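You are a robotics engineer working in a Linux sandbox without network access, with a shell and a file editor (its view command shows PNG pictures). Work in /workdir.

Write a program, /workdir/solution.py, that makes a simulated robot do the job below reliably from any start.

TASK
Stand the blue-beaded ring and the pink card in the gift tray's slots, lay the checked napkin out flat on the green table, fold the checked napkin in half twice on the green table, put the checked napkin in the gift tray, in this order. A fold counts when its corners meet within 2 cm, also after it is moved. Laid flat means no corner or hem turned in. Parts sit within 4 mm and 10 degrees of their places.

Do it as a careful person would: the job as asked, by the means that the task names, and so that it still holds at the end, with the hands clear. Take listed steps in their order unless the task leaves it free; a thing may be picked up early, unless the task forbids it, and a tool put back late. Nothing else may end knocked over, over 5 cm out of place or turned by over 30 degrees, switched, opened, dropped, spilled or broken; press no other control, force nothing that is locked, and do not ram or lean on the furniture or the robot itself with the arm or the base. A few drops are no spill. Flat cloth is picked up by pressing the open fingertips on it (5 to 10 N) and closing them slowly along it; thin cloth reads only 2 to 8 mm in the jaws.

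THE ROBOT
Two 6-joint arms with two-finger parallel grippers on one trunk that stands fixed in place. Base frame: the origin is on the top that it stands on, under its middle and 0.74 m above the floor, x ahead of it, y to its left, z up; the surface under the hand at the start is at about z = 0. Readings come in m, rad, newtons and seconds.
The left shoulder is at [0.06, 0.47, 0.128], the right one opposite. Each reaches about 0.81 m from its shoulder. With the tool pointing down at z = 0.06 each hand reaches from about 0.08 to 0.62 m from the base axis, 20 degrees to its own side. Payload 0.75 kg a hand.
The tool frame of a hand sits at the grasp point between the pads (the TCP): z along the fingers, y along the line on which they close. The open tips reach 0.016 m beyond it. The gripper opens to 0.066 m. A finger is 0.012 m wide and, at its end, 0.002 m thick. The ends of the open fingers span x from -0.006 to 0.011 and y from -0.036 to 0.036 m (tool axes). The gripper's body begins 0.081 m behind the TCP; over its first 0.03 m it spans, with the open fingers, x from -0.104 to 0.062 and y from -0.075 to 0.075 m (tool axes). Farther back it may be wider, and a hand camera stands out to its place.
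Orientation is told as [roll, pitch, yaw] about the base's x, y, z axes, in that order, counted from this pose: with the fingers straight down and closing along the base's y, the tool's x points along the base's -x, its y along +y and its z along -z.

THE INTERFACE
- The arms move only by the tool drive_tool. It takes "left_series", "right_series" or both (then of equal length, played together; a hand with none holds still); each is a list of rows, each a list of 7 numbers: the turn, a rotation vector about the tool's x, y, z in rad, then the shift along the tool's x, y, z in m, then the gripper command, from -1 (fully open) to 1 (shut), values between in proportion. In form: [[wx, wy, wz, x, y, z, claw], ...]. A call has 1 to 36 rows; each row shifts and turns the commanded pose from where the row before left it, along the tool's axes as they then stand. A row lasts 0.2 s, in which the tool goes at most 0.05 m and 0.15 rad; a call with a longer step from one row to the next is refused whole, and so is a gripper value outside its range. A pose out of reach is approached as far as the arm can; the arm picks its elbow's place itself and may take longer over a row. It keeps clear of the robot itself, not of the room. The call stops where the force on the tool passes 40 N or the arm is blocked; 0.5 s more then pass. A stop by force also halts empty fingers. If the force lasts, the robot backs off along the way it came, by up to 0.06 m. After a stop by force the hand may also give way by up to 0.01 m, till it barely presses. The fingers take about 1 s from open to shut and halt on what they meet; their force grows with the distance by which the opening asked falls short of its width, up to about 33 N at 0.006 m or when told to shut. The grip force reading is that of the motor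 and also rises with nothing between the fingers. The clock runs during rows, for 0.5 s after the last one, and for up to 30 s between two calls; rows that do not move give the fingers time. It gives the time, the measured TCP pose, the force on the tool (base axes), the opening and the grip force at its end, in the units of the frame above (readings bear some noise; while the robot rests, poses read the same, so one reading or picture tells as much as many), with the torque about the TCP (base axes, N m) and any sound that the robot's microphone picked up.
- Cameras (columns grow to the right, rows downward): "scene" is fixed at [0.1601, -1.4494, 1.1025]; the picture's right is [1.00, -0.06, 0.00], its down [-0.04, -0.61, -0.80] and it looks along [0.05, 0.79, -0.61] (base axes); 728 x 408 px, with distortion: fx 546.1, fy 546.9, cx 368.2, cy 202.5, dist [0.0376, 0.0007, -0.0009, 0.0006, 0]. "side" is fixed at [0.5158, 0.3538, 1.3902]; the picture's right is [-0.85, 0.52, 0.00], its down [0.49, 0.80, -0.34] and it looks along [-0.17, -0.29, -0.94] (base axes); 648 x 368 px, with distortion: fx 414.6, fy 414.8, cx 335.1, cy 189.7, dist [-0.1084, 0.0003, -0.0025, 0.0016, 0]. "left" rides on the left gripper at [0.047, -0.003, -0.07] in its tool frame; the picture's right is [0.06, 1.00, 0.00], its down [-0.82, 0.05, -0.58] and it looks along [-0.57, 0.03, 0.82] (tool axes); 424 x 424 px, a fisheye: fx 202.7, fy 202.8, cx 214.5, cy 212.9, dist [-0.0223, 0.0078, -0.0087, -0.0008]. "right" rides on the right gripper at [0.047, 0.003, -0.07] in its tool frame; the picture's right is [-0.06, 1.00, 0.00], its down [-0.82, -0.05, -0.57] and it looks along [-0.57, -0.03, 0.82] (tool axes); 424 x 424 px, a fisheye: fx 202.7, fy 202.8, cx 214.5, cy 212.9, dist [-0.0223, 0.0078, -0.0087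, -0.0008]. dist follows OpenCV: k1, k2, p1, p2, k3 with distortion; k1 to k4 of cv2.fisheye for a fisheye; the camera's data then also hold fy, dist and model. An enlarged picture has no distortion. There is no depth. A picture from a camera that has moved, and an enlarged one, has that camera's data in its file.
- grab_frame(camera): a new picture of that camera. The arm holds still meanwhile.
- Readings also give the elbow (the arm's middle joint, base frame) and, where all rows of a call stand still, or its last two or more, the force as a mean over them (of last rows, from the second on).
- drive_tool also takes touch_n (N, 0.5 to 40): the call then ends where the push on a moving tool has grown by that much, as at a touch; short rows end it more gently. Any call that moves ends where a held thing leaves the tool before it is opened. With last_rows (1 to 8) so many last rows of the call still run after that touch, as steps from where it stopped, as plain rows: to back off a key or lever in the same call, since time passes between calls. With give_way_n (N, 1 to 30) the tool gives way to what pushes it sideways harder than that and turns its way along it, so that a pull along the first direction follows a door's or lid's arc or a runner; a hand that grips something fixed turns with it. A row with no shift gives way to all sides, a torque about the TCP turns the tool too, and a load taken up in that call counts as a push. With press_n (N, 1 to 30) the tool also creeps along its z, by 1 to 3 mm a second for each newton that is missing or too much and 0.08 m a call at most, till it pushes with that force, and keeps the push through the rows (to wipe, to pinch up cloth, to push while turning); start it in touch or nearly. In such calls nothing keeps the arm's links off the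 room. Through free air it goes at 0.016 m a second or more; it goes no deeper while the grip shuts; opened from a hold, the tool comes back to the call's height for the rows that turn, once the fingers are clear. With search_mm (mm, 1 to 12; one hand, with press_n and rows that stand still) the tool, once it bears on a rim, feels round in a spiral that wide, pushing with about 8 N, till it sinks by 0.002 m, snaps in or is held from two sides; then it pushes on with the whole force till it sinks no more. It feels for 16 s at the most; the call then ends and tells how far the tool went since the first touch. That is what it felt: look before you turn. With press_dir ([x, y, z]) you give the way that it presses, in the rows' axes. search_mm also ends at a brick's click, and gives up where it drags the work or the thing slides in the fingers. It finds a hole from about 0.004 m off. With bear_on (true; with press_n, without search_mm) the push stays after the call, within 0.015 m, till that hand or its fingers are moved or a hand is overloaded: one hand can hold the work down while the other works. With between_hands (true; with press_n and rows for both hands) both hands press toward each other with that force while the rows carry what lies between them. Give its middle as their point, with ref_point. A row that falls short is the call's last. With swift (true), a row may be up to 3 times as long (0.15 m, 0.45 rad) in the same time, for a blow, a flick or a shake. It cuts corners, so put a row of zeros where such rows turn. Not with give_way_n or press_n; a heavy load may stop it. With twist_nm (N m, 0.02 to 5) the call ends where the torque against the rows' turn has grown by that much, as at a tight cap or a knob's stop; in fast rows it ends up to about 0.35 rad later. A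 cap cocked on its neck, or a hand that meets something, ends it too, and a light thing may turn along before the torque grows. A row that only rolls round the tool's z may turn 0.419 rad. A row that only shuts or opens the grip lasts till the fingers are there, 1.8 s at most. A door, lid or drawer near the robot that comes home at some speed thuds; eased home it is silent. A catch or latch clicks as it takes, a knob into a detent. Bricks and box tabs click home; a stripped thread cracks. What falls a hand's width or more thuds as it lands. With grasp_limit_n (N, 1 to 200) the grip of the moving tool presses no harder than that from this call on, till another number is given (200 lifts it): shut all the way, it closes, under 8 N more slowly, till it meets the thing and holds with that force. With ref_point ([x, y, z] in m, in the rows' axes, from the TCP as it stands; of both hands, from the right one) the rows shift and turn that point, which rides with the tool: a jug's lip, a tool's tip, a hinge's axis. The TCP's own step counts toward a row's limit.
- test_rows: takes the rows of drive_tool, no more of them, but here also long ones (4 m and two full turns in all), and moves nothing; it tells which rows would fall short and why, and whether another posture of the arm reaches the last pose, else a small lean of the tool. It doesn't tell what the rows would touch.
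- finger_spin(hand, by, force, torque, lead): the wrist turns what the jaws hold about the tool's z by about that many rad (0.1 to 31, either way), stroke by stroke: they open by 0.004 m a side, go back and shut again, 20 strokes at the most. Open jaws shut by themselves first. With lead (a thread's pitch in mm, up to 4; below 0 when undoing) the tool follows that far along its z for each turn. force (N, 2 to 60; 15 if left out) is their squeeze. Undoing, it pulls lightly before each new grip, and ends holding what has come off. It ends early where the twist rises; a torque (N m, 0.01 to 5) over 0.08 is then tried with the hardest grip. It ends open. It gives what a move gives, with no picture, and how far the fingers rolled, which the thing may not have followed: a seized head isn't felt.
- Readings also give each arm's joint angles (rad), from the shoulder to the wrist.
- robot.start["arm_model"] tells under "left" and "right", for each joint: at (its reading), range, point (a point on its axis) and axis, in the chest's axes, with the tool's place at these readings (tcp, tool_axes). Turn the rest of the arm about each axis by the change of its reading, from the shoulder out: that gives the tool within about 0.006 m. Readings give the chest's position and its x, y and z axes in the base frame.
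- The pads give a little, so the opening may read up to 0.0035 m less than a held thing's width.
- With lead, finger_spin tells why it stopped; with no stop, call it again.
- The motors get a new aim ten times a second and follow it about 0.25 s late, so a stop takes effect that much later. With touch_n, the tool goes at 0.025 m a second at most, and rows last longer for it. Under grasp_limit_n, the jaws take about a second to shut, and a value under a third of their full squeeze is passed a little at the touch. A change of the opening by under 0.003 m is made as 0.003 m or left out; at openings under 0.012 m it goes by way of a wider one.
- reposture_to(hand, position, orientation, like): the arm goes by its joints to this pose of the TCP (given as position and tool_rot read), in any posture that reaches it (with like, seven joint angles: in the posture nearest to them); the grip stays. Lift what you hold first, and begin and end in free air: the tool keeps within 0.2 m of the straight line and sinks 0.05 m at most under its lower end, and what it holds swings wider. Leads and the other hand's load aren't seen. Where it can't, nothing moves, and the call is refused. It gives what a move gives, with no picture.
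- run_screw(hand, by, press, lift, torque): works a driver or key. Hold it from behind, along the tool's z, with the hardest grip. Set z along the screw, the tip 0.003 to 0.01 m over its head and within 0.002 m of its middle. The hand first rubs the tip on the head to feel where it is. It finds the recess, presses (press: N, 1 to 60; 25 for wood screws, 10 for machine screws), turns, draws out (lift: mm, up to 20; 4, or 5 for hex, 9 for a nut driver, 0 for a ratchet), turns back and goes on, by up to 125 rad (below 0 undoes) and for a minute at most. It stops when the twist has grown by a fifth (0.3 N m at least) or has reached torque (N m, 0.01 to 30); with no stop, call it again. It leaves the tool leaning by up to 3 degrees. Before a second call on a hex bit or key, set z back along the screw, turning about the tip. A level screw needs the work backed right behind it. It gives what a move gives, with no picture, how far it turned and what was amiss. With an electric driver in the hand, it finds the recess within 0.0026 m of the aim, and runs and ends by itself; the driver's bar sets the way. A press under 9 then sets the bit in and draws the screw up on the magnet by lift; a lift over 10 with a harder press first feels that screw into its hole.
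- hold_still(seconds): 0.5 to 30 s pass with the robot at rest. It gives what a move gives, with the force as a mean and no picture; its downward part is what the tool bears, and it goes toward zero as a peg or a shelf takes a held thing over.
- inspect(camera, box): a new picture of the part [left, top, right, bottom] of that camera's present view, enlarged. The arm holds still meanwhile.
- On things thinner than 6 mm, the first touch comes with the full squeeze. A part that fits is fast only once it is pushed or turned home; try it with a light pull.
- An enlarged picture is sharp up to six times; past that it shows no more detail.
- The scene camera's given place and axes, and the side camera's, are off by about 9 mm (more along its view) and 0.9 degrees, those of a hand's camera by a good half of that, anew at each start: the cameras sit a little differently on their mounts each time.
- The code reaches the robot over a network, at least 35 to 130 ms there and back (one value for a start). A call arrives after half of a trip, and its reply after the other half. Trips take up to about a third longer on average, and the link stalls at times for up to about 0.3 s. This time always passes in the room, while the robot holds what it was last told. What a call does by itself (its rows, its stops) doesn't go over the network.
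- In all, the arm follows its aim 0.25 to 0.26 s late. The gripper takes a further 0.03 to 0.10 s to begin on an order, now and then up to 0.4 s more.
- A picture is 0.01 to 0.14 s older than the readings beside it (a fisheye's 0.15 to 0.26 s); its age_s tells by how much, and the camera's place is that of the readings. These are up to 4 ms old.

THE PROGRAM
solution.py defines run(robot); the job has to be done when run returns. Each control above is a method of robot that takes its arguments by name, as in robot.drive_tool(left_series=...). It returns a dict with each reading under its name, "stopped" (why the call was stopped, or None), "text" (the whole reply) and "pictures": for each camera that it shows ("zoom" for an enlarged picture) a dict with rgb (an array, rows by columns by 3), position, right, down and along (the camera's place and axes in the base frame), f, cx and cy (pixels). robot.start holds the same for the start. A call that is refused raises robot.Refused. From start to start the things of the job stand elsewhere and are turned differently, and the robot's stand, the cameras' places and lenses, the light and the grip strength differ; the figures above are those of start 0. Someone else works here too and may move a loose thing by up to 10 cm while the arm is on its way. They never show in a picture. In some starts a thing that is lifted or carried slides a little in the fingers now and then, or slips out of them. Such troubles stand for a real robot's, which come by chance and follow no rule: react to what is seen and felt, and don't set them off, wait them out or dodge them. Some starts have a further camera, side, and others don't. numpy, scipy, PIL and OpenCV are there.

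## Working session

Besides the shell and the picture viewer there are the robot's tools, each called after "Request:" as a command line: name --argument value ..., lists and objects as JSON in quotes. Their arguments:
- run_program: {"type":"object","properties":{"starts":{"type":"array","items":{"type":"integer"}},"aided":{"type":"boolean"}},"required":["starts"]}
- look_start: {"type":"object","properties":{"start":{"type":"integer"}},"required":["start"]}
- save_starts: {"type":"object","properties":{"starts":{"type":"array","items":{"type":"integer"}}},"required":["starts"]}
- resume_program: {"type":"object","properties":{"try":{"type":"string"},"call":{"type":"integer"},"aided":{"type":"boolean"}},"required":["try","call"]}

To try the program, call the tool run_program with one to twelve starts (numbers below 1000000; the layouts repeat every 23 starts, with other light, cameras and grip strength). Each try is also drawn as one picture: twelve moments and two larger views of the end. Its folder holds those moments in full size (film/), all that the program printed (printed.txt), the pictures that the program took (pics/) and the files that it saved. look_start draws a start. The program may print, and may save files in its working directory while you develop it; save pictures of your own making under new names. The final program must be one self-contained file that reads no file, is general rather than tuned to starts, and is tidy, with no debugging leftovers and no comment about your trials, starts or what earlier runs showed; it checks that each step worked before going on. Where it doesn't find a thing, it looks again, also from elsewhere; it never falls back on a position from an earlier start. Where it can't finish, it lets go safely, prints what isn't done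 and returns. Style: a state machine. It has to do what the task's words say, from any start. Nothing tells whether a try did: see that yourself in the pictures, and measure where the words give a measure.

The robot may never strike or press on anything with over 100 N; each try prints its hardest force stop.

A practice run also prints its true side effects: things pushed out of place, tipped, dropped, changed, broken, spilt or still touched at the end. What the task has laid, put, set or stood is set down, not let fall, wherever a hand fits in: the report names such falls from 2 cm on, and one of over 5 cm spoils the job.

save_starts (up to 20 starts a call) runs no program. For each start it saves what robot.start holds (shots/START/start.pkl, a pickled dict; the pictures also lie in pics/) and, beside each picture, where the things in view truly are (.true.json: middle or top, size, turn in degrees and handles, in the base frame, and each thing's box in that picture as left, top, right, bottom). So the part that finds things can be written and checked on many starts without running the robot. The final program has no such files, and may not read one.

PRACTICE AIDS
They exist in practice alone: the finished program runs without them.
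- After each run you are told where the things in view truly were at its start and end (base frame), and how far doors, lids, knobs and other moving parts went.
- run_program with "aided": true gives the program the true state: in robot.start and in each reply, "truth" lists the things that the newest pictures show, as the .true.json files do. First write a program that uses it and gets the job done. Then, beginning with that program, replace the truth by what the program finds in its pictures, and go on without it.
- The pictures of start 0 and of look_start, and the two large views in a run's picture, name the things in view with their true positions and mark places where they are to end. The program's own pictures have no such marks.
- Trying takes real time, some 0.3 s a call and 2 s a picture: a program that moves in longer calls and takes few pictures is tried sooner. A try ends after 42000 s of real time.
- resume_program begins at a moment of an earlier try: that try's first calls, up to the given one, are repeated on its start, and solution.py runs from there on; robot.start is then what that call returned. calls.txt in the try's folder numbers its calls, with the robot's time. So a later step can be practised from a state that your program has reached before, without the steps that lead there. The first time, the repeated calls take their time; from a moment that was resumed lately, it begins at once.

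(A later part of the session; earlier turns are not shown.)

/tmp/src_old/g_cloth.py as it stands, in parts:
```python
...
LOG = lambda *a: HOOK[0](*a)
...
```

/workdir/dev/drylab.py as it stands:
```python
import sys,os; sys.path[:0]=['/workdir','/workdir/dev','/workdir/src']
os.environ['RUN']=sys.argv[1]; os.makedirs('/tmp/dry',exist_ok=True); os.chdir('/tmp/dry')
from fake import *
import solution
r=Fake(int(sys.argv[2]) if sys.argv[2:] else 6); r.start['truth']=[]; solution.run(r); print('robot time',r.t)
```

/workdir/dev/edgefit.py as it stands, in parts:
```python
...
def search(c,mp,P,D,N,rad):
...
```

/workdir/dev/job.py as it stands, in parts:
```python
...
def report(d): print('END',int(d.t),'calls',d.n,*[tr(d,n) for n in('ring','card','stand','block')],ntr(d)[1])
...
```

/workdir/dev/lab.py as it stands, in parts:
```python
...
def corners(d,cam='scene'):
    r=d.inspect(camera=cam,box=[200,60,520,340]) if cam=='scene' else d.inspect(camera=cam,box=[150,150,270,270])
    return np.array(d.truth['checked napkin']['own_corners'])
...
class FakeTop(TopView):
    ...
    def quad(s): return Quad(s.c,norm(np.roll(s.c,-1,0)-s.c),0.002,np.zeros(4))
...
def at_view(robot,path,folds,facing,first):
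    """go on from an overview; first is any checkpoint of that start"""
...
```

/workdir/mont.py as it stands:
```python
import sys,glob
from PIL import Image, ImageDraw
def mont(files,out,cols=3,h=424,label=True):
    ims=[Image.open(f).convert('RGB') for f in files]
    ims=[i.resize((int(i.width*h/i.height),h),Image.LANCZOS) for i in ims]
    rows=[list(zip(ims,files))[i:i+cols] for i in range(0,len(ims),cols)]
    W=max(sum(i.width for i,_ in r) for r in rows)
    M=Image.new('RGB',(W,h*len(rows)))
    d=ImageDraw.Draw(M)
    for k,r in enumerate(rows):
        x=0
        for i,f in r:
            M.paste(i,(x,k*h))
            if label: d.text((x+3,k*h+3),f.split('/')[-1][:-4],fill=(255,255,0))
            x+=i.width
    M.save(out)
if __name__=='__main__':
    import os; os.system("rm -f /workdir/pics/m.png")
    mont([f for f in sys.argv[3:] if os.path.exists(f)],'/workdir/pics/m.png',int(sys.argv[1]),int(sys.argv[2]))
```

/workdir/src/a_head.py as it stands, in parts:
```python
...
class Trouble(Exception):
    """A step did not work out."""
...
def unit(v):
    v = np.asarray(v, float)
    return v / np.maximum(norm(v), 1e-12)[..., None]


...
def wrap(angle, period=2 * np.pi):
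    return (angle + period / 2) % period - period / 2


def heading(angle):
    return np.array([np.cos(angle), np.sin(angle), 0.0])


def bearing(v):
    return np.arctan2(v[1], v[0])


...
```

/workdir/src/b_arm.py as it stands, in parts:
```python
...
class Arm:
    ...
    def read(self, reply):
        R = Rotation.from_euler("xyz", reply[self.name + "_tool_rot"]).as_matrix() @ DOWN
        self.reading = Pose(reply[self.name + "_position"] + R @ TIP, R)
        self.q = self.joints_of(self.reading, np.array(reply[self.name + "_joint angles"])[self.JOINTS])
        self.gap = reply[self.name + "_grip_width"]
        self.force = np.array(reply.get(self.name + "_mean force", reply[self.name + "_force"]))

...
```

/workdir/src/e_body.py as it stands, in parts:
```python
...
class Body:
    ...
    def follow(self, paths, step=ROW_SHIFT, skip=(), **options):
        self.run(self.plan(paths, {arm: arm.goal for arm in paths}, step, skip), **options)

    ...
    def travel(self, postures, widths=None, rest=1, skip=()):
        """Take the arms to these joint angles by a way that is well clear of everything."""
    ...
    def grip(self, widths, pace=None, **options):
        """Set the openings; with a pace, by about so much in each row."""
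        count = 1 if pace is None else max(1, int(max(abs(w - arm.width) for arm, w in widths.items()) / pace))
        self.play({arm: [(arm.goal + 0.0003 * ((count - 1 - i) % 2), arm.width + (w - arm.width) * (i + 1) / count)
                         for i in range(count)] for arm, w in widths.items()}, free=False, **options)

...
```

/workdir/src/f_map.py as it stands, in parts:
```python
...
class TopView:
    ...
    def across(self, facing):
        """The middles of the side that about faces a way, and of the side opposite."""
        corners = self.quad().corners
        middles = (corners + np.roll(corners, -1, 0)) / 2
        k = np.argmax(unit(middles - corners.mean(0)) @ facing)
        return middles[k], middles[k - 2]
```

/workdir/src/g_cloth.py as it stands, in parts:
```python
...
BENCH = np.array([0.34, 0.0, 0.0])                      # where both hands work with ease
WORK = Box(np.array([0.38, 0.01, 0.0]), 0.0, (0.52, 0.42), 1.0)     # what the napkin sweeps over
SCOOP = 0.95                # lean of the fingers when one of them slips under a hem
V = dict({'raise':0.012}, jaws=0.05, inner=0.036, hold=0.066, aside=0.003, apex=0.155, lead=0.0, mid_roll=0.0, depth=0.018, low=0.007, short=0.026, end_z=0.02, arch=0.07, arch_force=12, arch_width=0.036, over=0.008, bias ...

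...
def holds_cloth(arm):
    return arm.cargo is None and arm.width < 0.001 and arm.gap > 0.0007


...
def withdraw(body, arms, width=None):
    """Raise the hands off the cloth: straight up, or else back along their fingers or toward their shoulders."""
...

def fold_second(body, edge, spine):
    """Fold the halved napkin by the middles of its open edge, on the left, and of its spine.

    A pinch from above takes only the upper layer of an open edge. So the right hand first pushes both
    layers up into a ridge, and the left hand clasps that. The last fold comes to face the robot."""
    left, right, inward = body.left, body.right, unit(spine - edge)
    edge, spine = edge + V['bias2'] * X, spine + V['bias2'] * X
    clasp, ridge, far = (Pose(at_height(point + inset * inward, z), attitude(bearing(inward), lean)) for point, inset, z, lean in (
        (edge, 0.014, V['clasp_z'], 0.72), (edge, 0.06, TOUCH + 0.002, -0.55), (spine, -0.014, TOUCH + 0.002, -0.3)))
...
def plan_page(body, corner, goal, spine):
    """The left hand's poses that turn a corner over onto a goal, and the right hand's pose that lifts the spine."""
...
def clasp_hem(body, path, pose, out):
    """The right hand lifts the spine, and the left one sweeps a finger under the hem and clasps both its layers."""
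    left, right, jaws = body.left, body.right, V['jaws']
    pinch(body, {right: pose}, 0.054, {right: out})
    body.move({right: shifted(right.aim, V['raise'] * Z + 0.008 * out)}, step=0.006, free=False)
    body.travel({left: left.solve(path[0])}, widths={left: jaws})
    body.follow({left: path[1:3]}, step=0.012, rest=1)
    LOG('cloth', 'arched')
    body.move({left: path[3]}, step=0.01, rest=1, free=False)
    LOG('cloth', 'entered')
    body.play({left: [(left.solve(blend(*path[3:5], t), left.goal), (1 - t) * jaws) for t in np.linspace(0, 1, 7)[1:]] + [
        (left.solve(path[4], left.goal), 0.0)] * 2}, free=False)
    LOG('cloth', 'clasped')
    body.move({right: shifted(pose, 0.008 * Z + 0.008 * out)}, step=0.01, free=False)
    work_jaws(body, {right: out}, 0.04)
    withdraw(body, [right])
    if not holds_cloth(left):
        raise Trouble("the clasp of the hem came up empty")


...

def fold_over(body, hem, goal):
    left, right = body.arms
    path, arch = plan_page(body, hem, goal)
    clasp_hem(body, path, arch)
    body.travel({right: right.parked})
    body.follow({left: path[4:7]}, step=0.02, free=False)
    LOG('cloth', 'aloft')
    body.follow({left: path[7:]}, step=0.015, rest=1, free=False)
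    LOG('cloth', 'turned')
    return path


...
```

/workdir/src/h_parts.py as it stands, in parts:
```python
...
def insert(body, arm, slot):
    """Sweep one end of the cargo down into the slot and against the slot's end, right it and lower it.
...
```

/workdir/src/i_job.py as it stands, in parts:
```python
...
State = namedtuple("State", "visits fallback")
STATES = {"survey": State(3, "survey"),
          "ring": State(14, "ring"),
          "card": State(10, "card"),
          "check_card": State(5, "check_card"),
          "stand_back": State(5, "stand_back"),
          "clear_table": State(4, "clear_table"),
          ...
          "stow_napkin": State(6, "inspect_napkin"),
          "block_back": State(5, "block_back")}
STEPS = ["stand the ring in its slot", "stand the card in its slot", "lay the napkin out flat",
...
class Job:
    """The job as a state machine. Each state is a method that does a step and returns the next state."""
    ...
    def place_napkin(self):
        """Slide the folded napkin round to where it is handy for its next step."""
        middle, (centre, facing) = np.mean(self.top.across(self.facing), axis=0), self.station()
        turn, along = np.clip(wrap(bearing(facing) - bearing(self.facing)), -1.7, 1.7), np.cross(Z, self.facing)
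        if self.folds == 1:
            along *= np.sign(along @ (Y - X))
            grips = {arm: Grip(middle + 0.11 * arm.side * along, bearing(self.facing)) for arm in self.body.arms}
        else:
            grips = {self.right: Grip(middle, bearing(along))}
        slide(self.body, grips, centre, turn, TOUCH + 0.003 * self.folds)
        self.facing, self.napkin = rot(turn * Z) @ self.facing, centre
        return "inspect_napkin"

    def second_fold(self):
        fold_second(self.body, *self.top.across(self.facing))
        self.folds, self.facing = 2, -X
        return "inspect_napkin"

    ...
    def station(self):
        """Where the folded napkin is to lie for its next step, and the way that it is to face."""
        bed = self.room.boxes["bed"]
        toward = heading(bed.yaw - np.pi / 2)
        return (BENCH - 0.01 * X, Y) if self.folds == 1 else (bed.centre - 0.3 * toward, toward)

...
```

```bash
cd /workdir; for f in exp lab job aided harness sum clasp; do echo "#### $f"; cat dev/$f.py; done
```

```text
#### exp
"""dev: capped runs with the truth deciding what is flat or folded"""
from job import *
import g_cloth, f_map
TCAP=[760]
def true_folds(d):
    t=d.truth['checked napkin']; C=np.array(t['own_corners']); D=np.sort(norm(C[:,None]-C),1)
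    if D.max()<0.0205: return 2
    if D[:,1].max()<0.02 and D[:,2].min()>0.3: return 1
    if D[:,1].min()>0.329 and t['lies_open']>=0.96: return 0
    return None
def sides(d):
    t=d.truth['checked napkin']; C=np.array(t['own_corners']); c=C.mean(0); o=np.argsort(np.arctan2(*(C-c)[:,1::-1].T))
    return ' '.join('%d:%s'%(i,(C[i]*1e3).round().astype(int)) for i in o)
def gated(d,job,cap,gate=True,films=True):
    own=g_cloth.folds_of; log0=HOOK[0]
    def log(tag,*a):
        if tag=='napkin':
            log0(tag,a[0],(own(a[0].quad()),true_folds(d)))
            if d.truth['checked napkin']['lies_open']>0.8: print('     ',sides(d))
            return
        if tag=='state' and d.t>TCAP[0]: i_job.STATES.update({k:State(0,None) for k in('flatten','ring','card')})
        if tag=='centre': print(f' {d.n} centre',*[np.round(x,4) if not isinstance(x,Arm) else '' for x in a]); return
        if tag=='taut':
            log0(tag,*a)
            if films: film(d,'taut',('scene',),[0.42,0,0.2],0.27); print('     hang',sides(d))
            return
        if tag=='laid':
            if films: film(d,'laid',('scene',),[0.38,0,0.03],0.24); print(f' {d.n} laid',ntr(d)[1],sides(d))
            return
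        log0(tag,*a)
    HOOK[0]=log
    if gate: i_job.folds_of=lambda quad: true_folds(d)
    i_job.STATES['inspect_napkin']=State(job.visits['inspect_napkin']+cap,'inspect_napkin')
    i_job.STATES['flatten']=State(job.visits['flatten']+cap-1,'inspect_napkin')
def batch(variants,cap):
    def go(robot):
        v=variants[startno()]; V.update(v); d=begin(robot); print('variant',v)
        job=Job(d); d.body=job.body; hook(d,job); gated(d,job,cap,gate=False)
        finish=job.finish; job.finish=lambda:None; job.__dict__.pop('finish'); Job.finish,fin=(lambda s:None),Job.finish
        job.run()
        if job.visits['inspect_napkin']==0:
            print('RIGID FAILED',job.done); job.recover(Trouble('x'),False); job.room.boxes.pop('napkin',None); job.run('inspect_napkin')
        fin(job); report(d)
    return guarded(go)
#### lab
"""dev: single cloth experiments from resumed moments"""
from exp import *
def old(robot,path):
    d,b,q=resume(robot,path)
    for a in b.arms: a.cargo=None; a.berth=0.008
    b.room.shoulders=[a.shoulder for a in b.arms]; b.room.frames={}; b.room.homes={}
    b.room.boxes['bed']=b.room.boxes.pop('gift tray')
    return d,b,q
def corners(d,cam='scene'):
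    r=d.inspect(camera=cam,box=[200,60,520,340]) if cam=='scene' else d.inspect(camera=cam,box=[150,150,270,270])
    return np.array(d.truth['checked napkin']['own_corners'])
def mm(p): return str((np.asarray(p)*1e3).round().astype(int))
def lens(d,pairs):
    C=corners(d); return ' '.join('%.0f(z%.0f)'%(1e3*norm((C[i]-C[j])[:2]),1e3*max(C[i,2],C[j,2])) for i,j in pairs)
def down(b,poses,bite,force):
    b.travel({a:a.solve(hovering(a,poses[a],0.05)) if a in poses else a.parked for a in b.arms},widths=dict.fromkeys(poses,bite))
    b.move({a:shifted(p,0.01*Z) for a,p in poses.items()},step=0.025,rest=1,skip=['bed'])
    b.move(poses,step=0.008,rest=1,free=False,skip=['bed']); b.bear_down(list(poses),force)
def rise(b,arms,by,step=0.004):
    for a in arms: a.push=np.zeros(3)
    b.move({a:shifted(a.aim,by*Z) for a in arms},step=step,free=False,skip=['bed'])
def two_layers(d,b,arm,x,y,across,bite,force,pairs,pace=0.006,shut=0.0,restore=True):
    pose=pinch_choices(b,arm,Grip(np.array([x,y,0]),across),[0])[0].pose
    s='x%.3f y%.3f bite %.3f F %d shut %.4f: '%(x,y,bite,force,shut)+lens(d,pairs)
    down(b,{arm:pose},bite,force); s+=' at '+mm(arm.pose.p)+' f%.0f'%arm.force[2]
    b.grip({arm:shut},pace=pace); s+=' | shut %.4f '%arm.gap+lens(d,pairs)
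    rise(b,[arm],0.018); s+=' | %.4f'%arm.gap; rise(b,[arm],0.045,0.02); s+=' up %.4f '%arm.gap+lens(d,pairs)
    print(s)
    if restore:
        b.move({arm:shifted(pose,0.002*Z)},step=0.015,rest=1,free=False); b.bear_down([arm],5); b.grip({arm:OPEN},pace=0.01); rise(b,[arm],0.04,0.02)
def shot(d,tag,pic): keep(d,tag,pic)
def runno():
    import re; return int(re.search(r'runs/(\d+)_',os.getcwd()).group(1))
def close_look(d,b,arm,c,out,tag,r=0.05):
    eye=b.ranked(arm,[Pose(at_height(c+0.0*out,0.05),attitude(y,l)) for y in np.arange(-3,3,0.4) for l in(0,0.3,0.6)])[0]
    b.travel(b.alone(arm,eye.q),widths={arm:OPEN}); keep(d,tag,b.zoom(arm,c-0.02*out,r))
def slide(b,arm,by,step=0.008): b.move({arm:shifted(arm.aim,by)},step=step,free=False,skip=['bed'])
_old=old
def old(robot,path):
    d,b,q=_old(robot,path)
    if type(robot).__name__=='Fake': robot.body=b; sys.stdout=sys.__stdout__
    return d,b,q
def runno():
    import re; return int(os.environ.get('RUN') or re.search(r'runs/(\d+)_',os.getcwd()).group(1))
def lean_of(pose): return np.arctan2(pose.R[:,2]@heading(yaw_of(pose.R)),-pose.R[2,2])
def shove(b,grips,goal,turn,force=4):
    mid=np.mean([g.p for g in grips.values()],0); best=[]
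    for _,ch in compatible(b,{a:pinch_choices(b,a,g,[0])[:10] for a,g in grips.items()})[:12]:
        ends={a:level_choices(b,a,at_height(goal+rot(turn*Z)@(grips[a].p-mid),TOUCH),[yaw_of(c.pose.R)+turn],[0.0]) for a,c in ch.items()}
        for _,e in compatible(b,ends)[:2]:
            paths={a:[Pose(at_height(mid+t*(goal-mid)+rot(t*turn*Z)@(grips[a].p-mid),TOUCH),attitude(yaw_of(c.pose.R)+t*turn,lean_of(c.pose)*(1-t)+t*lean_of(e[a].pose))) for t in np.linspace(0,1,7)[1:]] for a,c in ch.items()}
            try: b.plan(paths,{a:c.q for a,c in ch.items()})
            except NoWay: continue
            down(b,{a:c.pose for a,c in ch.items()},0.048,force)
            dz={a:a.aim.p[2]-TOUCH for a in ch}
            b.follow({a:[shifted(p,dz[a]*Z) for p in P] for a,P in paths.items()},step=0.012,free=False); return
    raise NoWay('shove')
def old_job(robot,path,folds,facing):
    d,b,q=old(robot,path); job=Job.__new__(Job); job.__dict__.update(body=b,room=b.room,left=b.left,right=b.right,visits=Counter(),done=3,unsure=set(),napkin=BENCH,top=None,folds=folds,facing=facing,used=[],tugs=0)
    job.note_tray(np.array([0.33,-0.33,0.0])); hook(d,job)
    if type(robot).__name__=='Fake': fake_tops(job)
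    return d,b,job
class FakeTop(TopView):
    def __init__(s,c,yaw,size): s.c=rectangle(c,yaw,size,0.002); s.middle=s.c.mean(0); s.outline=s.c; s.area=np.prod(size)
    def quad(s): return Quad(s.c,norm(np.roll(s.c,-1,0)-s.c),0.002,np.zeros(4))
def fake_tops(job):
    HOOK[0]=lambda tag,*a: print(tag,*[x for x in a if isinstance(x,(str,Exception))]) if tag in('state','trouble') else None
    def see(b,near):
        if job.visits['stow_napkin']: return FakeTop(job.room.boxes['bed'].centre,0,(0.17,0.17))
        return FakeTop(near,bearing(job.facing),(0.17 if job.folds else 0.34,0.34 if job.folds<2 else 0.17))
    i_job.see_napkin=see; i_job.find_tray=lambda b,t:t
def at_view(robot,path,folds,facing,first):
    """go on from an overview; first is any checkpoint of that start"""
    d=begin(robot); _,d.start,T,*_=pickle.load(open(first,'rb')); d.truth={**T,**d.truth}; d.n=int(os.path.basename(path)[:3])
    b,pics,C=load_view(path); b.robot=d; d.body=b
    if type(robot).__name__=='Fake': robot.body=b; sys.stdout=sys.__stdout__
    job=Job.__new__(Job); job.__dict__.update(body=b,room=b.room,left=b.left,right=b.right,visits=Counter(),done=3,unsure=set(),napkin=BENCH,top=TopView(pics,b.room),folds=folds,facing=facing,used=[],tugs=0)
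    job.note_tray(np.array([0.33,-0.33,0.0])); hook(d,job)
    if type(robot).__name__=='Fake': fake_tops(job)
    return d,b,job
#### job
"""dev wrapper: the job with logging against the truth"""
from aided import *
import i_job
from i_job import *
NAMES={'cornered ring':'blue-beaded ring','ring':'blue-beaded ring','fallen ring':'blue-beaded ring','card':'pink card','stand':'card stand','block':'ring block','full stand':'card stand'}
def tr(d,n):
    t=d.truth.get(NAMES[n]); return '%s %s y%.0f t%.0f'%(n,(np.array(t['centre'])*1e3).round().astype(int),t['yaw'],t['tilt']) if t else ''
def ntr(d):
    t=d.truth.get('checked napkin')
    if not t or 'own_corners' not in t: return None,''
    C=np.array(t['own_corners']); D=norm(C[:,None]-C)*1e3
    s='open %.2f top %.0f'%(t['lies_open'],t['top_z']*1e3)
    if D.max()<60: s+=' worst %.0f '%D.max()+' '.join(str((c*1e3).round().astype(int)) for c in C[np.argsort(-C[:,2])])
    elif np.sort(D,1)[:,1].max()<50: s+=' pairs %.0f %.0f '%(np.sort(D,1)[:,1].min(),np.sort(D,1)[:,1].max())+' '.join(str((c*1e3).round().astype(int)) for c in C[np.lexsort((-C[:,2],C[:,1]>C[:,1].mean()))])
    return C,s
def hook(d,job,verbose=1):
    b=job.body; cur=['ring']; store=[]; os.makedirs('v',exist_ok=True); last={}
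    def dump(name,obj):
        b.robot=None; pickle.dump(obj,open(name,'wb')); b.robot=d
    def peek():
        if d.truth: d.inspect(camera='right',box=[150,150,270,270])
    import g_cloth
    if not hasattr(g_cloth,'ov0'): g_cloth.ov0=g_cloth.overview
    def ov(body,c):
        last['pics']=g_cloth.ov0(body,c); return last['pics']
    g_cloth.overview=ov
    def log(tag,*a):
        if tag=='state':
            print(f'{d.n} t{d.t:.0f} == {a[0]}')
            if a[0]!='inspect_napkin': dump(f'c{d.n:03d}.pkl',(d.n,d.start,d.truth,job,a[0]))
        elif tag=='trouble':
            import traceback; print('   at','<'.join(f'{f.name}:{f.lineno}' for f in traceback.extract_tb(a[0].__traceback__)[:0:-1]))
        elif tag=='fit':
            p,name,f,q,f0=a; cv2.imwrite(f'v/{d.n:03d}_{name.replace(" ","")}_{p.arm.name}.png',fitpic(p)[...,::-1])
            if name in NAMES: cur[0]=name
            dump(f'v/{d.n:03d}_fit.pkl',(b,name,p.arm.name,p.data,p.q,p.width,f0,f,dict(d.truth)))
            print(f' {d.n} fit {p.arm.name[0]} {name} {told(f,f0)} q{q:.2f}', '|',tr(d,cur[0]))
        elif tag=='gripped': print(f' {d.n} gripped {a[0].gap} lean {np.degrees(np.arccos(min(1,-a[0].pose.R[2,2]))):.0f}')
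        elif tag in('at','down'): print(f' {d.n} {tag}',told(a[1]))
        elif tag=='slot': peek(); print(f' {d.n} {a[1]}',told(a[2]),a[0].force.round(),'|',tr(d,cur[0]))
        elif tag=='any ring': print(f' {d.n} any ring',told(a[0]),round(a[1],2),'|',tr(d,'ring'))
        elif tag=='napkin':
            tv=a[0]; C,s=ntr(d); q,_,dev,cuts=tv.quad(); last['tv']=tv; last['C']=C; last['f']=f'v/{d.n:03d}_top.png'
            print(f' {d.n} NAP area {tv.area:.4f} dev {dev*1e3:.0f} sides',(norm(np.roll(q,-1,0)-q)*1e3).round().astype(int),'folds',a[1],'|',s,'cuts',(cuts*1e3).round().astype(int))
            cv2.imwrite(last['f'],draw(tv,C)); dump(f'v/{d.n:03d}_top.pkl',(b,[(p.arm.name,p.data,p.q,p.width) for p in last['pics']],C))
        elif tag in('hem','trail'):
            pts=[g.p for g in a[0].grips] if tag=='hem' else [p.p for p in a[0].values()]
            print(f' {d.n} {tag}','%.2f%s'%(a[0].merit,'L' if a[0].lengthwise else '') if tag=='hem' else [x.name for x in a[0]],*[(p[:2]*1e3).round().astype(int) for p in pts])
            cv2.imwrite(last['f'],draw(last['tv'],last['C'],pts))
        elif tag=='press': last['press']=[((x.pose.p-P.p)*1e3).round(1).tolist() for x,P in a[0].items()]
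        elif tag=='shut': last['shut']=[x.gap for x in a[0]]
        elif tag=='lifted': print(f' {d.n} pinch',last['press'],last.get('shut'),[x.gap for x in a[0]])
        elif tag in('cloth','slid'):
            if d.truth:
                if tag=='cloth' and a[0] in('ridge',): keep(d,a[0],b.zoom(b.left,at_height(b.right.pose.p+0.05*Y,0.01),0.045))
                else: film(d,a[0] if a else tag,('scene',),at_height(np.mean([x.pose.p for x in b.arms if x.pose.p[2]<0.15],0),0.02),0.16)
                C=ntr(d)[0]; print(f' {d.n}',tag,*a,*['%s %.4f'%((x.pose.p*1e3).round().astype(int),x.gap) for x in b.arms if x.pose.p[2]<0.15],'|',*[(c*1e3).round().astype(int) for c in C])
        elif tag=='taut': print(f' {d.n} span {a[0]:.3f} -> {a[1]:.3f}',[x.gap for x in b.arms])
        elif tag=='laid':
            if job.folds>0: peek(); print(f' {d.n} laid',ntr(d)[1])
        elif tag in('calibrated','tray'): print(' ',tag,*a)
    HOOK[0]=log
def report(d): print('END',int(d.t),'calls',d.n,*[tr(d,n) for n in('ring','card','stand','block')],ntr(d)[1])
def whole(robot):
    d=begin(robot); job=Job(d); d.body=job.body; hook(d,job); job.run(); report(d)
def go_on(robot,path,state=None):
    d=begin(robot); d.n,d.start,T,job,st=pickle.load(open(path,'rb')); d.truth={**T,**d.truth}; d.body=job.body; job.body.robot=d
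    hook(d,job); return d,job,state or st
#### aided
from harness import *
from e_body import *
def room_from_truth(b,d):
    for k in ('blue-beaded ring','pink card','ring block','card stand','gift tray'):
        t=d.truth.get(k)
        if t: b.room.boxes[k]=Box(np.array(t['centre']),np.radians(t['yaw']),t['size'][:2],t['foot_top_z'][1])
def boot(robot):
    d=begin(robot); b=d.body=Body(d)
    fake=type(robot).__name__=='Fake'
    if fake: robot.body=b; sys.stdout=sys.__stdout__
    for a in b.arms: b.synchronise(a)
    pics=survey(b)
    if fake:
        t=d.truth['green table_top']['top']; table=np.array([0,0.745,t[1]+0.62,0.08,0.62-t[1]]); tray=np.r_[d.truth['gift tray']['centre'][:2],0]; m=0
    else:
        tray=guess_tray(pics); table,tray,m=calibrate(b.arms,pics,tray)
    for a in b.arms: b.greens[a]=np.median([p.green for p in pics if p.arm is a],0)
    b.room.table=table; room_from_truth(b,d)
    print(table,tray,m)
    return d,b,pics,tray
def nap(d,tag=''):
    t=d.truth['checked napkin']; print(tag,'t',d.t,'call',d.n,'real',round(time.time()-d.t0),t.get('own_corners'),t.get('lies_open'),t.get('top_z'))
    return np.array(t['own_corners']),np.array(t['centre'])
from g_cloth import *
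def draw(tv,truth=None,marks=(),crop=0.27):
    im=np.clip(tv.rgb*[140,160,125],0,255).astype(np.uint8)[...,::-1]; im=cv2.resize(im,None,fx=2,fy=2)
    u=lambda p: tuple(int(round(v)) for v in tv.cells(p)*2+0.5)
    if tv.area:
        o=tv.outline
        for p in o[::2]: cv2.circle(im,u(p),0,(0,255,255),-1)
        for c in tv.corners():
            col=(0,0,255) if c.true>0.45 else (0,0,0); cv2.line(im,u(c.p),u(c.p+0.02*c.outward),col,2)
            cv2.putText(im,str(int(np.degrees(c.angle))),u(c.p+0.025*c.outward),0,0.4,col,1)
        for k,h in enumerate(tv.hems()[:3]):
            col=[(0,128,255),(0,200,0),(200,200,0)][k]
            for g in h.grips: cv2.line(im,u(g.p-BITE/2*heading(g.across)),u(g.p+BITE/2*heading(g.across)),col,2 if k==0 else 1)
            cv2.putText(im,'%.2f'%h.merit,u((h.grips[0].p+h.grips[1].p)/2),0,0.55,(0,0,0),2); cv2.line(im,u(h.grips[0].p),u(h.grips[1].p),col,1)
        mid=u((o.min(0)+o.max(0))/2)
    else: mid=(im.shape[1]//2,im.shape[0]//2)
    for i,p in enumerate([] if truth is None else truth): cv2.circle(im,u(p),5,(255,0,255),1); cv2.putText(im,str(i),u(p),0,0.45,(255,0,255),1)
    for p in marks: cv2.drawMarker(im,u(p),(0,140,255),0,12,2)
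    h=int(crop*1000); return cv2.getRectSubPix(im,(2*h,2*h),mid)[::-1,::-1].copy() if 0 else cv2.getRectSubPix(im,(2*h,2*h),mid)

def logged(d,b,tag,pics,marks=(),**k):
    tv=TopView(pics,b.room,**k); C,c=nap(d,tag) if 'own_corners' in d.truth['checked napkin'] else (None,None)
    os.makedirs('v',exist_ok=True); cv2.imwrite(f'v/{d.n:03d}_{tag}_top.png',draw(tv,C,marks))
    b.robot=None; pickle.dump((b,[(p.arm.name,p.data,p.q,p.width) for p in pics],C),open(f'v/{d.n:03d}_{tag}.pkl','wb')); b.robot=d
    return tv
def load_view(f):
    b,P,C=pickle.load(open(f,'rb')); pics=[]
    for name,data,q,w in P:
        a=getattr(b,name); a.q=q; a.gap=w; pics.append(Picture(a,data,b.greens[a]))
    return b,pics,C
def guarded(go):
    def run(robot):
        try: go(robot)
        except Exception:
            import traceback; e=sys.exc_info(); print('FAIL',repr(e[1])[:200],'<'.join(f'{f.name}:{f.lineno}' for f in traceback.extract_tb(e[2])[:0:-1]))
    return run
def startno():
    import re; m=re.search(r'start(\d+)',os.getcwd()); return int(m.group(1)) if m else 0

def shots(d,b,tray):
    """close pictures of ring, card and slots"""
    L,R=b.arms; out=[]
    ring,card=(d.truth[k] for k in('blue-beaded ring','pink card'))
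    navy=at_height(tray,0.035)+0.1225*heading(tray[2])+0.0575*heading(tray[2]+np.pi/2); pink=navy-0.115*heading(tray[2]+np.pi/2)
    for t,turn,slot,ryaw in((ring,0,navy,0),(ring,np.pi/2,navy,1.5),(card,np.pi/2,pink,0),(card,0,pink,1.5)):
        p=at_height(t['centre'],0.125); yaw=np.radians(t['yaw'])+turn
        cl=b.ranked(L,[L.upright(p,yaw+h) for h in(0,np.pi)]); cr=b.ranked(R,[R.upright(slot+0.06*Z,ryaw)])
        if not cl: continue
        b.travel({L:cl[0].q,R:cr[0].q})
        for a,q,r in((L,np.array(t['centre']),0.07),(R,slot,0.065)):
            z=b.zoom(a,q,r); out.append((a.name,t['name'],z.data,z.q,z.width)); keep(d,'shot',z)
    b.robot=None; pickle.dump((b,out,d.truth,tray),open('shots.pkl','wb')); b.robot=d

def fitpic(p,frame=None,size=300):
    im=p.data['rgb'].copy(); e,m=refine.last
    for u,k in zip(e.pixels,m): cv2.circle(im,tuple(np.round(u).astype(int).tolist()),2,(0,255,0) if abs(k)<0.0007 else (255,0,0),-1)
    return im
def told(f,g=None):
    if g is not None: f=compose(inverse(g),f)
    return '%s %s'%((f.p*1e3).round(1),np.degrees(rotvec(f.R)).round(1))
#### harness
import sys,os,time,pickle,glob
sys.path.insert(0,'/workdir/src')
import numpy as np
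np.set_printoptions(precision=4,suppress=True,linewidth=200)
class Dev:
    """logs calls; keeps the newest truth"""
    def __init__(s,robot,base=0):
        s._r=robot; s.start=robot.start; s.Refused=robot.Refused; s.n=base; s.truth={}; s.body=None; s.moves=[]; s.t=robot.start.get('t',0); s.t0=time.time()
        s._truth(robot.start)
    def _truth(s,r):
        for t in r.get('truth') or []: s.truth[t['name']+('_top' if 'top' in t else '')]=t
    def __getattr__(s,name):
        f=getattr(s._r,name)
        def call(**k):
            r=f(**k); s.n+=1; s._truth(r); s.t=r.get('t',s.t)
            if 'text' in r and name not in('grab_frame','inspect'):
                std=('t','position','tool_rot','force','moment','grip_width','gripper_force','joint angles','elbow','chest position','chest axes','mean force','stops so far','hardest press of base, trunk or arm so far')
                ex=[l for l in r['text'].split('\n') if l and l.split(':')[0].replace('left_','').replace('right_','') not in std and 'joints allow' not in l]
                if ex: print('   !!',s.n,ex)
            return r
        return call
    def save(s,name,obj):
        b=s.body; b.robot=None
        pickle.dump((s.n,s.start,s.truth,b,obj),open(name+'.pkl','wb')); b.robot=s
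        print('CHECKPOINT',name,'call',s.n,'t',s.t,'real',round(time.time()-s.t0))
def begin(robot):
    sys.stdout=open('out.txt','w',buffering=1)
    return Dev(robot)
def resume(robot,path):
    d=begin(robot); d.n,d.start,T,d.body,obj=pickle.load(open(path,'rb')); d.truth={**T,**d.truth}; d.body.robot=d
    return d,d.body,obj
def film(d,tag,cams=('side','scene'),at=None,half=0.25):
    import cv2
    from cam import Cam
    for c in cams:
        if c not in d.start['pictures']: continue
        C=Cam(d.start['pictures'][c]); at=np.array([0.35,0.05,0.1] if at is None else at); u=C.proj(at); h=C.f[0]*half/np.linalg.norm(at-C.p); H,W=C.rgb.shape[:2]
        box=[int(max(0,u[0]-h*1.2)),int(max(0,u[1]-h)),int(min(W,u[0]+h*1.2)),int(min(H,u[1]+h))]
        im=d.inspect(camera=c,box=box)['pictures']['zoom']['rgb']
        os.makedirs('v',exist_ok=True); cv2.imwrite(f'v/{d.n:03d}_{tag}_{c}.png',im[...,::-1])
def keep(d,tag,pic):
    import cv2
    os.makedirs('v',exist_ok=True); cv2.imwrite(f'v/{d.n:03d}_{tag}_{pic.arm.name}.png',pic.data['rgb'][...,::-1])
#### sum
import sys,re,glob
for f in sorted(glob.glob('/workdir/runs/%s_start*/out.txt'%sys.argv[1]),key=lambda f:int(re.search(r'start(\d+)',f).group(1))):
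    s=re.search(r'start(\d+)',f).group(1)
    if sys.argv[2:] and s not in sys.argv[2:]: continue
    out=[]; last=None; rep=0
    for l in open(f):
        l=l.strip(); m=None
        if l.startswith('variant'): out.append(l[8:])
        elif m:=re.match(r'(\d+) NAP area (\S+) dev (\d+) sides \[(.*?)\] folds (.*?) \| open (\S+) top (\d+)(?: (pairs \d+ \d+|worst \d+))?.*cuts \[(.*?)\]',l):
            o=float(m[6]); sd=sorted(map(int,m[4].split()))
            out.append('\n   %s:%d%%'%(m[1],o*100)+(' d%s s%d-%d t%s c%d'%(m[3],sd[0],sd[-1],m[7],max(map(int,m[9].split()))) if o>0.85 or m[8] else '')+(' '+m[8] if m[8] else '')+('' if m[5] in('(None, None)','None') else ' F'+m[5].replace(' ','')))
        elif m:=re.match(r'\d+ hem (\S+)',l): out.append('H'+m[1])
        elif re.match(r'\d+ trail',l): out.append('T')
        elif m:=re.match(r'\d+ t\d+ == (turn_out_corner|first_fold|place_napkin|second_fold|stow_napkin)',l): out.append({'turn_out_corner':'TUG','first_fold':'FOLD1','place_napkin':'slide','second_fold':'FOLD2','stow_napkin':'STOW'}[m[1]])
        elif m:=re.match(r'\d+ span 0\.(\d+) -> 0\.(\d+)',l): out.append(m[1]+'>'+m[2])
        elif re.match(r'[a-z_ ]+: ',l) or l.startswith(('FAIL','RIGID','Not done','All done')):
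            l=l.replace('; the commanded pose is now the measured one','')[:70]
            if l!=last: out.append('['+l+']')
            last=l
    print('##',s,' '.join(out).replace(' \n   ',' | '))
#### clasp
"""dev: tunnel and flat clasp"""
from lab import *
def tunnels(d,b,specs,force=5):
    """specs: arm -> (corner, along, inward, outer, bite, left, inset, tilt)"""
    ch={a:pinch_choices(b,a,Grip(c+(o+w/2)*u+ins*v,bearing(u)),[0])[:14] for a,(c,u,v,o,w,w1,ins,tilt) in specs.items()}
    ch=compatible(b,ch)[0][1]
    poses={a:Pose(c.pose.p+0.002*Z,rot(specs[a][7]*np.cross(Z,-specs[a][1]))@c.pose.R) for a,c in ch.items()}
    b.travel({a:a.solve(hovering(a,poses[a],0.05)) if a in poses else a.parked for a in b.arms},widths={a:specs[a][4] for a in poses})
    press(b,poses,force)
    n=3; tr={}
    for a in poses:
        w0,w1=specs[a][4:6]; u=specs[a][1]; W=np.linspace(w0,w1,n+1)[1:]; W=np.r_[W,W[-1]]
        tr[a]=list(zip(b.plan({a:[shifted(a.aim,u*(w0-w)/2) for w in W]},{a:a.goal})[a],W))
    b.play(tr,free=False)
    print('tunnel',[(mm(a.pose.p),a.gap,round(lean_of(a.pose),2)) for a in poses],*map(mm,corners(d)))
    for a in poses: a.push=np.zeros(3)
    b.follow({a:[shifted(a.aim,0.006*Z),shifted(a.aim,0.045*Z)] for a in poses},step=0.015,skip=['bed'])
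    return {a:c+(o+w-w1/2)*u for a,(c,u,v,o,w,w1,ins,tilt) in specs.items()}
def shovel_pose(b,a,mouth,inward,depth,roll,width,z=0.003):
    n=inward*np.cos(roll)+Z*np.sin(roll); w=a.width; a.width=width
    ch=b.ranked(a,[Pose(at_height(mouth+depth*inward,z)+n*width/2,attitude(bearing(inward)+s*np.pi/2,roll,bearing(inward))) for s in(1,-1)],skip=['bed']); a.width=w
    return ch[0].pose,n
def enter(d,b,mouths,inwards,depth,roll,width=OPEN,look=True):
    P={a:shovel_pose(b,a,m,inwards[a],depth,roll,width)[0] for a,m in mouths.items()}
    out={a:shifted(P[a],-(depth+0.012)*inwards[a]) for a in P}
    b.travel({a:a.solve(shifted(out[a],0.04*Z)) if a in P else a.parked for a in b.arms},widths=dict.fromkeys(P,width))
    b.move(out,step=0.012,rest=1); b.settle(out,0.0012,2)
    for a in P if look else (): keep(d,'mouth',b.zoom(a,at_height(mouths[a],0.01),0.045))
    b.move(P,step=0.005,rest=1,free=False)
    print('in',[mm(a.pose.p-P[a].p) for a in P],*map(mm,corners(d)))
    for a in P if look else (): keep(d,'in',b.zoom(a,at_height(mouths[a],0.01),0.045))
    return P
def direct(d,b,a,mouth,inward,roll,force,depth=0.016,width=OPEN,twist=0.0,tag='dir',step=0.005,lift=0.03):
    P,n=shovel_pose(b,a,mouth,inward,-0.012,roll,width,0.004)
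    if twist:
        low=P.p-n*width/2; T=rot(twist*inward); P=Pose(low+T@(P.p-low)+0.006*abs(twist)*Z,T@P.R)
    b.travel({a:a.solve(shifted(P,0.03*Z)),b.other(a):b.other(a).parked},widths={a:width})
    b.move({a:P},step=0.012,rest=1); b.bear_down([a],force); z=(a.pose.p-n*width/2)[2]
    b.move({a:shifted(a.aim,(depth+0.012)*inward)},step=step,rest=1,free=False)
    s='%s roll %.2f F %d twist %.2f low z %.1f at %s'%(tag,roll,force,twist,z*1e3,mm(a.pose.p-n*width/2))
    keep(d,tag+'in',b.zoom(a,at_height(mouth+0.01*inward,0.005),0.035)); C=corners(d)
    a.push=np.zeros(3); b.grip({a:0.0},pace=0.013)
    C2=corners(d); print(s,*map(mm,C[:2]),'| shut',a.gap,*map(mm,C2[:2]))
    keep(d,tag+'shut',b.zoom(a,a.pose.p,0.04))
    b.grip({a:0.05},pace=0.015); b.move({a:shifted(a.aim,-0.04*inward+0.005*Z)},step=0.012)
```

```bash
cd /workdir; cp -r src /tmp/src_072; mkdir -p bak; cp -r src bak/src_072; python - <<'E'
import re
s=open('src/g_cloth.py').read()
def cut(name):
    global s
    m=re.search(r'^def %s\(.*?(?=^(def|class) )'%name,s,re.S|re.M); s=s[:m.start()]+s[m.end():]
for n in('fold_second','tap','fold_over'): cut(n)
s=s.replace("aside=0.003","aside=-0.009").replace("short=0.026","short=0.019")
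s=s.replace('''    if not holds_cloth(left):
        raise Trouble("the clasp of the hem came up empty")
''','''    if left.gap < TWO_LAYERS:
        raise Trouble("the clasp of the hem missed a layer")


def fold_second(body, corners, facing):
    """Turn one end of the halved napkin, whose open edge faces a way, over onto the other one."""
    left, right, way = body.left, body.right, np.cross(facing, Z)
    corner, goal, spine = (corners[np.argmax(corners @ toward)] for toward in (facing - way, facing + way, -facing - way))
    path, pose = plan_page(body, corner, goal, spine)
    clasp_hem(body, path, pose, unit(spine - corner))
    body.travel({right: right.parked})
    body.follow({left: path[5:]}, step=0.015, free=False)
    LOG('cloth', 'turned')
    body.grip({left: OPEN}, pace=0.01)
    withdraw(body, [left])
''')
s=s.replace("SCOOP = 0.95 ","TWO_LAYERS = 0.0017         # shut jaws read more than this when they hold two layers\nSCOOP = 0.95 ")
open('src/g_cloth.py','w').write(s)
s=open('src/i_job.py').read()
s=s.replace('''        fold_second(self.body, *self.top.across(self.facing))
        self.folds, self.facing = 2, -X
''','''        fold_second(self.body, self.top.quad().corners, self.facing)
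        self.folds, self.facing = 2, np.cross(Z, self.facing)
        self.napkin = self.napkin - 0.085 * self.facing
''')
s=s.replace("(BENCH - 0.01 * X, Y) if self.folds == 1","(BENCH + [0.01, 0.045, 0], heading(-np.pi / 4)) if self.folds == 1")
s=s.replace('''        turn, along = np.clip(wrap(bearing(facing) - bearing(self.facing)), -1.7, 1.7), np.cross(Z, self.facing)
''','''        turn, along = wrap(bearing(facing) - bearing(self.facing)), np.cross(Z, self.facing)
        turn = turn if abs(turn) < 1.3 * self.folds else turn / 2
''')
open('src/i_job.py','w').write(s)
E
cat > solution.py <<'E'
import sys; sys.path.insert(0,'/workdir/dev')
from clasp import *
@guarded
def run(robot):
    d,b,job=at_view(robot,'/workdir/runs/065_start6/v/139_top.pkl',1,heading(-0.78),'/workdir/runs/012_start6/fold0.pkl')
    job.napkin=job.top.middle; near,far=job.top.across(job.facing); job.facing=unit(near-far)
    i_job.STATES.update({k:State(0,None) for k in('flatten','block_back')})
    Job.finish=lambda s:None
    job.run('second_fold'); report(d)
E
python dev/drylab.py 73 2>&1 | tail -20
```

```text
state second_fold
state inspect_napkin
state place_napkin
state inspect_napkin
state stow_napkin
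state inspect_napkin
END 76 calls 173 ring [127 292  38] y159 t0 card [236 428  38] y-68 t2 stand [237 429  13] y-68 t0 block [210 275  15] y-90 t0 open 0.50 top 16 pairs 7 8 [ 393 -173    3] [ 386 -174    1] [390 161   4] [390 168   1]
robot time 76.6
```

Request:
resume_program --try "065_start6" --call 139 --aided true

```text
start 6: the program ran to its end; ended at 338 s after 74 calls; force stops 0; side effects: none; picture: runs/073_start6/film.png
truly, at the start (base frame, m): blue-beaded ring middle [0.127, 0.292, 0.038], turned 159.0 degrees; pink card middle [0.236, 0.428, 0.038], turned -68.0 degrees; checked napkin middle [0.408, 0.293, 0.024], its own corners [[0.302, 0.297, 0.009], [0.389, 0.221, 0.001], [0.391, 0.221, 0.019], [0.433, 0.418, 0.003]], 19% lying open; green table top [0.33, 0.005, 0.0], turned -90.0 degrees; gift tray top [0.305, -0.33, 0.005], turned -90.0 degrees; card stand middle [0.237, 0.429, 0.013], turned -68.0 degrees; ring block middle [0.21, 0.275, 0.015], turned -90.0 degrees; gift tray middle [0.33, -0.33, 0.016], turned -90.0 degrees
truly, at the end (base frame, m): blue-beaded ring middle [0.127, 0.292, 0.038], turned 159.0 degrees; pink card middle [0.236, 0.428, 0.038], turned -68.0 degrees; checked napkin middle [0.302, -0.311, 0.012], its own corners [[0.226, -0.404, 0.006], [0.32, -0.307, 0.02], [0.225, -0.252, 0.006], [0.222, -0.396, 0.006]], 24% lying open; green table top [0.33, 0.005, 0.0], turned -90.0 degrees; gift tray top [0.305, -0.33, 0.005], turned -90.0 degrees; gift tray middle [0.33, -0.33, 0.016], turned -90.0 degrees; fretwork pane middle [0.142, -0.7, 0.053], turned 0.0 degrees; fretwork pane middle [0.142, -0.75, 0.053], turned 0.0 degrees; ring block middle [0.21, 0.275, 0.015], turned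 -90.0 degrees; fretwork pane middle [0.142, -0.8, 0.053], turned 0.0 degrees; pane block middle [0.142, -0.775, 0.013], turned -90.0 degrees
```

```bash
cd /workdir; cat runs/073_start6/out.txt; ls runs/073_start6/v; python mont.py 4 330 runs/073_start6/v/*.png
```

```text
139 t214 == second_fold
 146 pinch [[0.6, -1.3, 1.3]] [0.0017] [0.0017]
 150 cloth arched [378 192  29] 0.0500 [377 141  35] 0.0017 | [521  90   4] [526  95   1] [ 293 -152    1] [ 297 -156    5]
 152 cloth entered [455 118  26] 0.0498 [377 141  35] 0.0017 | [522  85   4] [528  90   1] [ 293 -152    1] [ 297 -156    5]
 154 cloth clasped [459 121  25] 0.0019 [377 142  35] 0.0017 | [520  88   8] [526  93   6] [ 293 -152    1] [ 297 -156    5]
 160 cloth turned [251 -89  17] 0.0019 | [ 287 -153   11] [262 -44  17] [ 293 -152    1] [ 296 -157    3]
162 t258 == inspect_napkin
 165 NAP area 0.0289 dev 5 sides [171 171 179 161] folds 2 | open 0.26 top 27 cuts [ 5 12  3  3]
165 t261 == place_napkin
 173 slid [306 -31   7] 0.0660 | [180 -30   2] [312 -10  13] [182 -35   1] [178 -39   2]
174 t278 == inspect_napkin
 177 NAP area 0.0291 dev 5 sides [177 173 166 169] folds 2 | open 0.25 top 24 cuts [16  5  5  2]
177 t284 == place_napkin
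 185 slid [302 -30   6] 0.0660 | [ 216 -103    2] [322 -18  12] [ 220 -107    1] [ 218 -112    1]
186 t297 == inspect_napkin
 189 NAP area 0.0298 dev 5 sides [175 177 172 169] folds 2 | open 0.25 top 22 cuts [12  7  6  8]
189 t300 == stow_napkin
  tray [ 0.33   -0.33   -0.0005] 0.8046875
 200 cloth taken [300 -83   5] 0.0029 | [246 -88  51] [325 -20  12] [ 227 -110    1] [233 -94  14]
 201 pinch [[-0.1, -2.0, -3.1]] [0.0029] [0.0029]
 203 cloth drawn [ 305 -375   18] 0.0029 | [ 242 -358   57] [ 321 -308   22] [ 225 -251    6] [ 237 -368   50]
210 t334 == inspect_napkin
 213 NAP area 0.0256 dev 7 sides [129 161 195 186] folds None | open 0.24 top 32 cuts [12 15 11 20]
END 338 calls 213 ring [127 292  38] y159 t0 card [236 428  38] y-68 t2 stand [237 429  13] y-68 t0 block [210 275  15] y-90 t0 open 0.24 top 32
150_arched_scene.png
152_entered_scene.png
154_clasped_scene.png
160_turned_scene.png
165_top.pkl
165_top.png
173_slid_scene.png
177_top.pkl
177_top.png
185_slid_scene.png
189_top.pkl
189_top.png
200_taken_scene.png
203_drawn_scene.png
213_top.pkl
213_top.png
```

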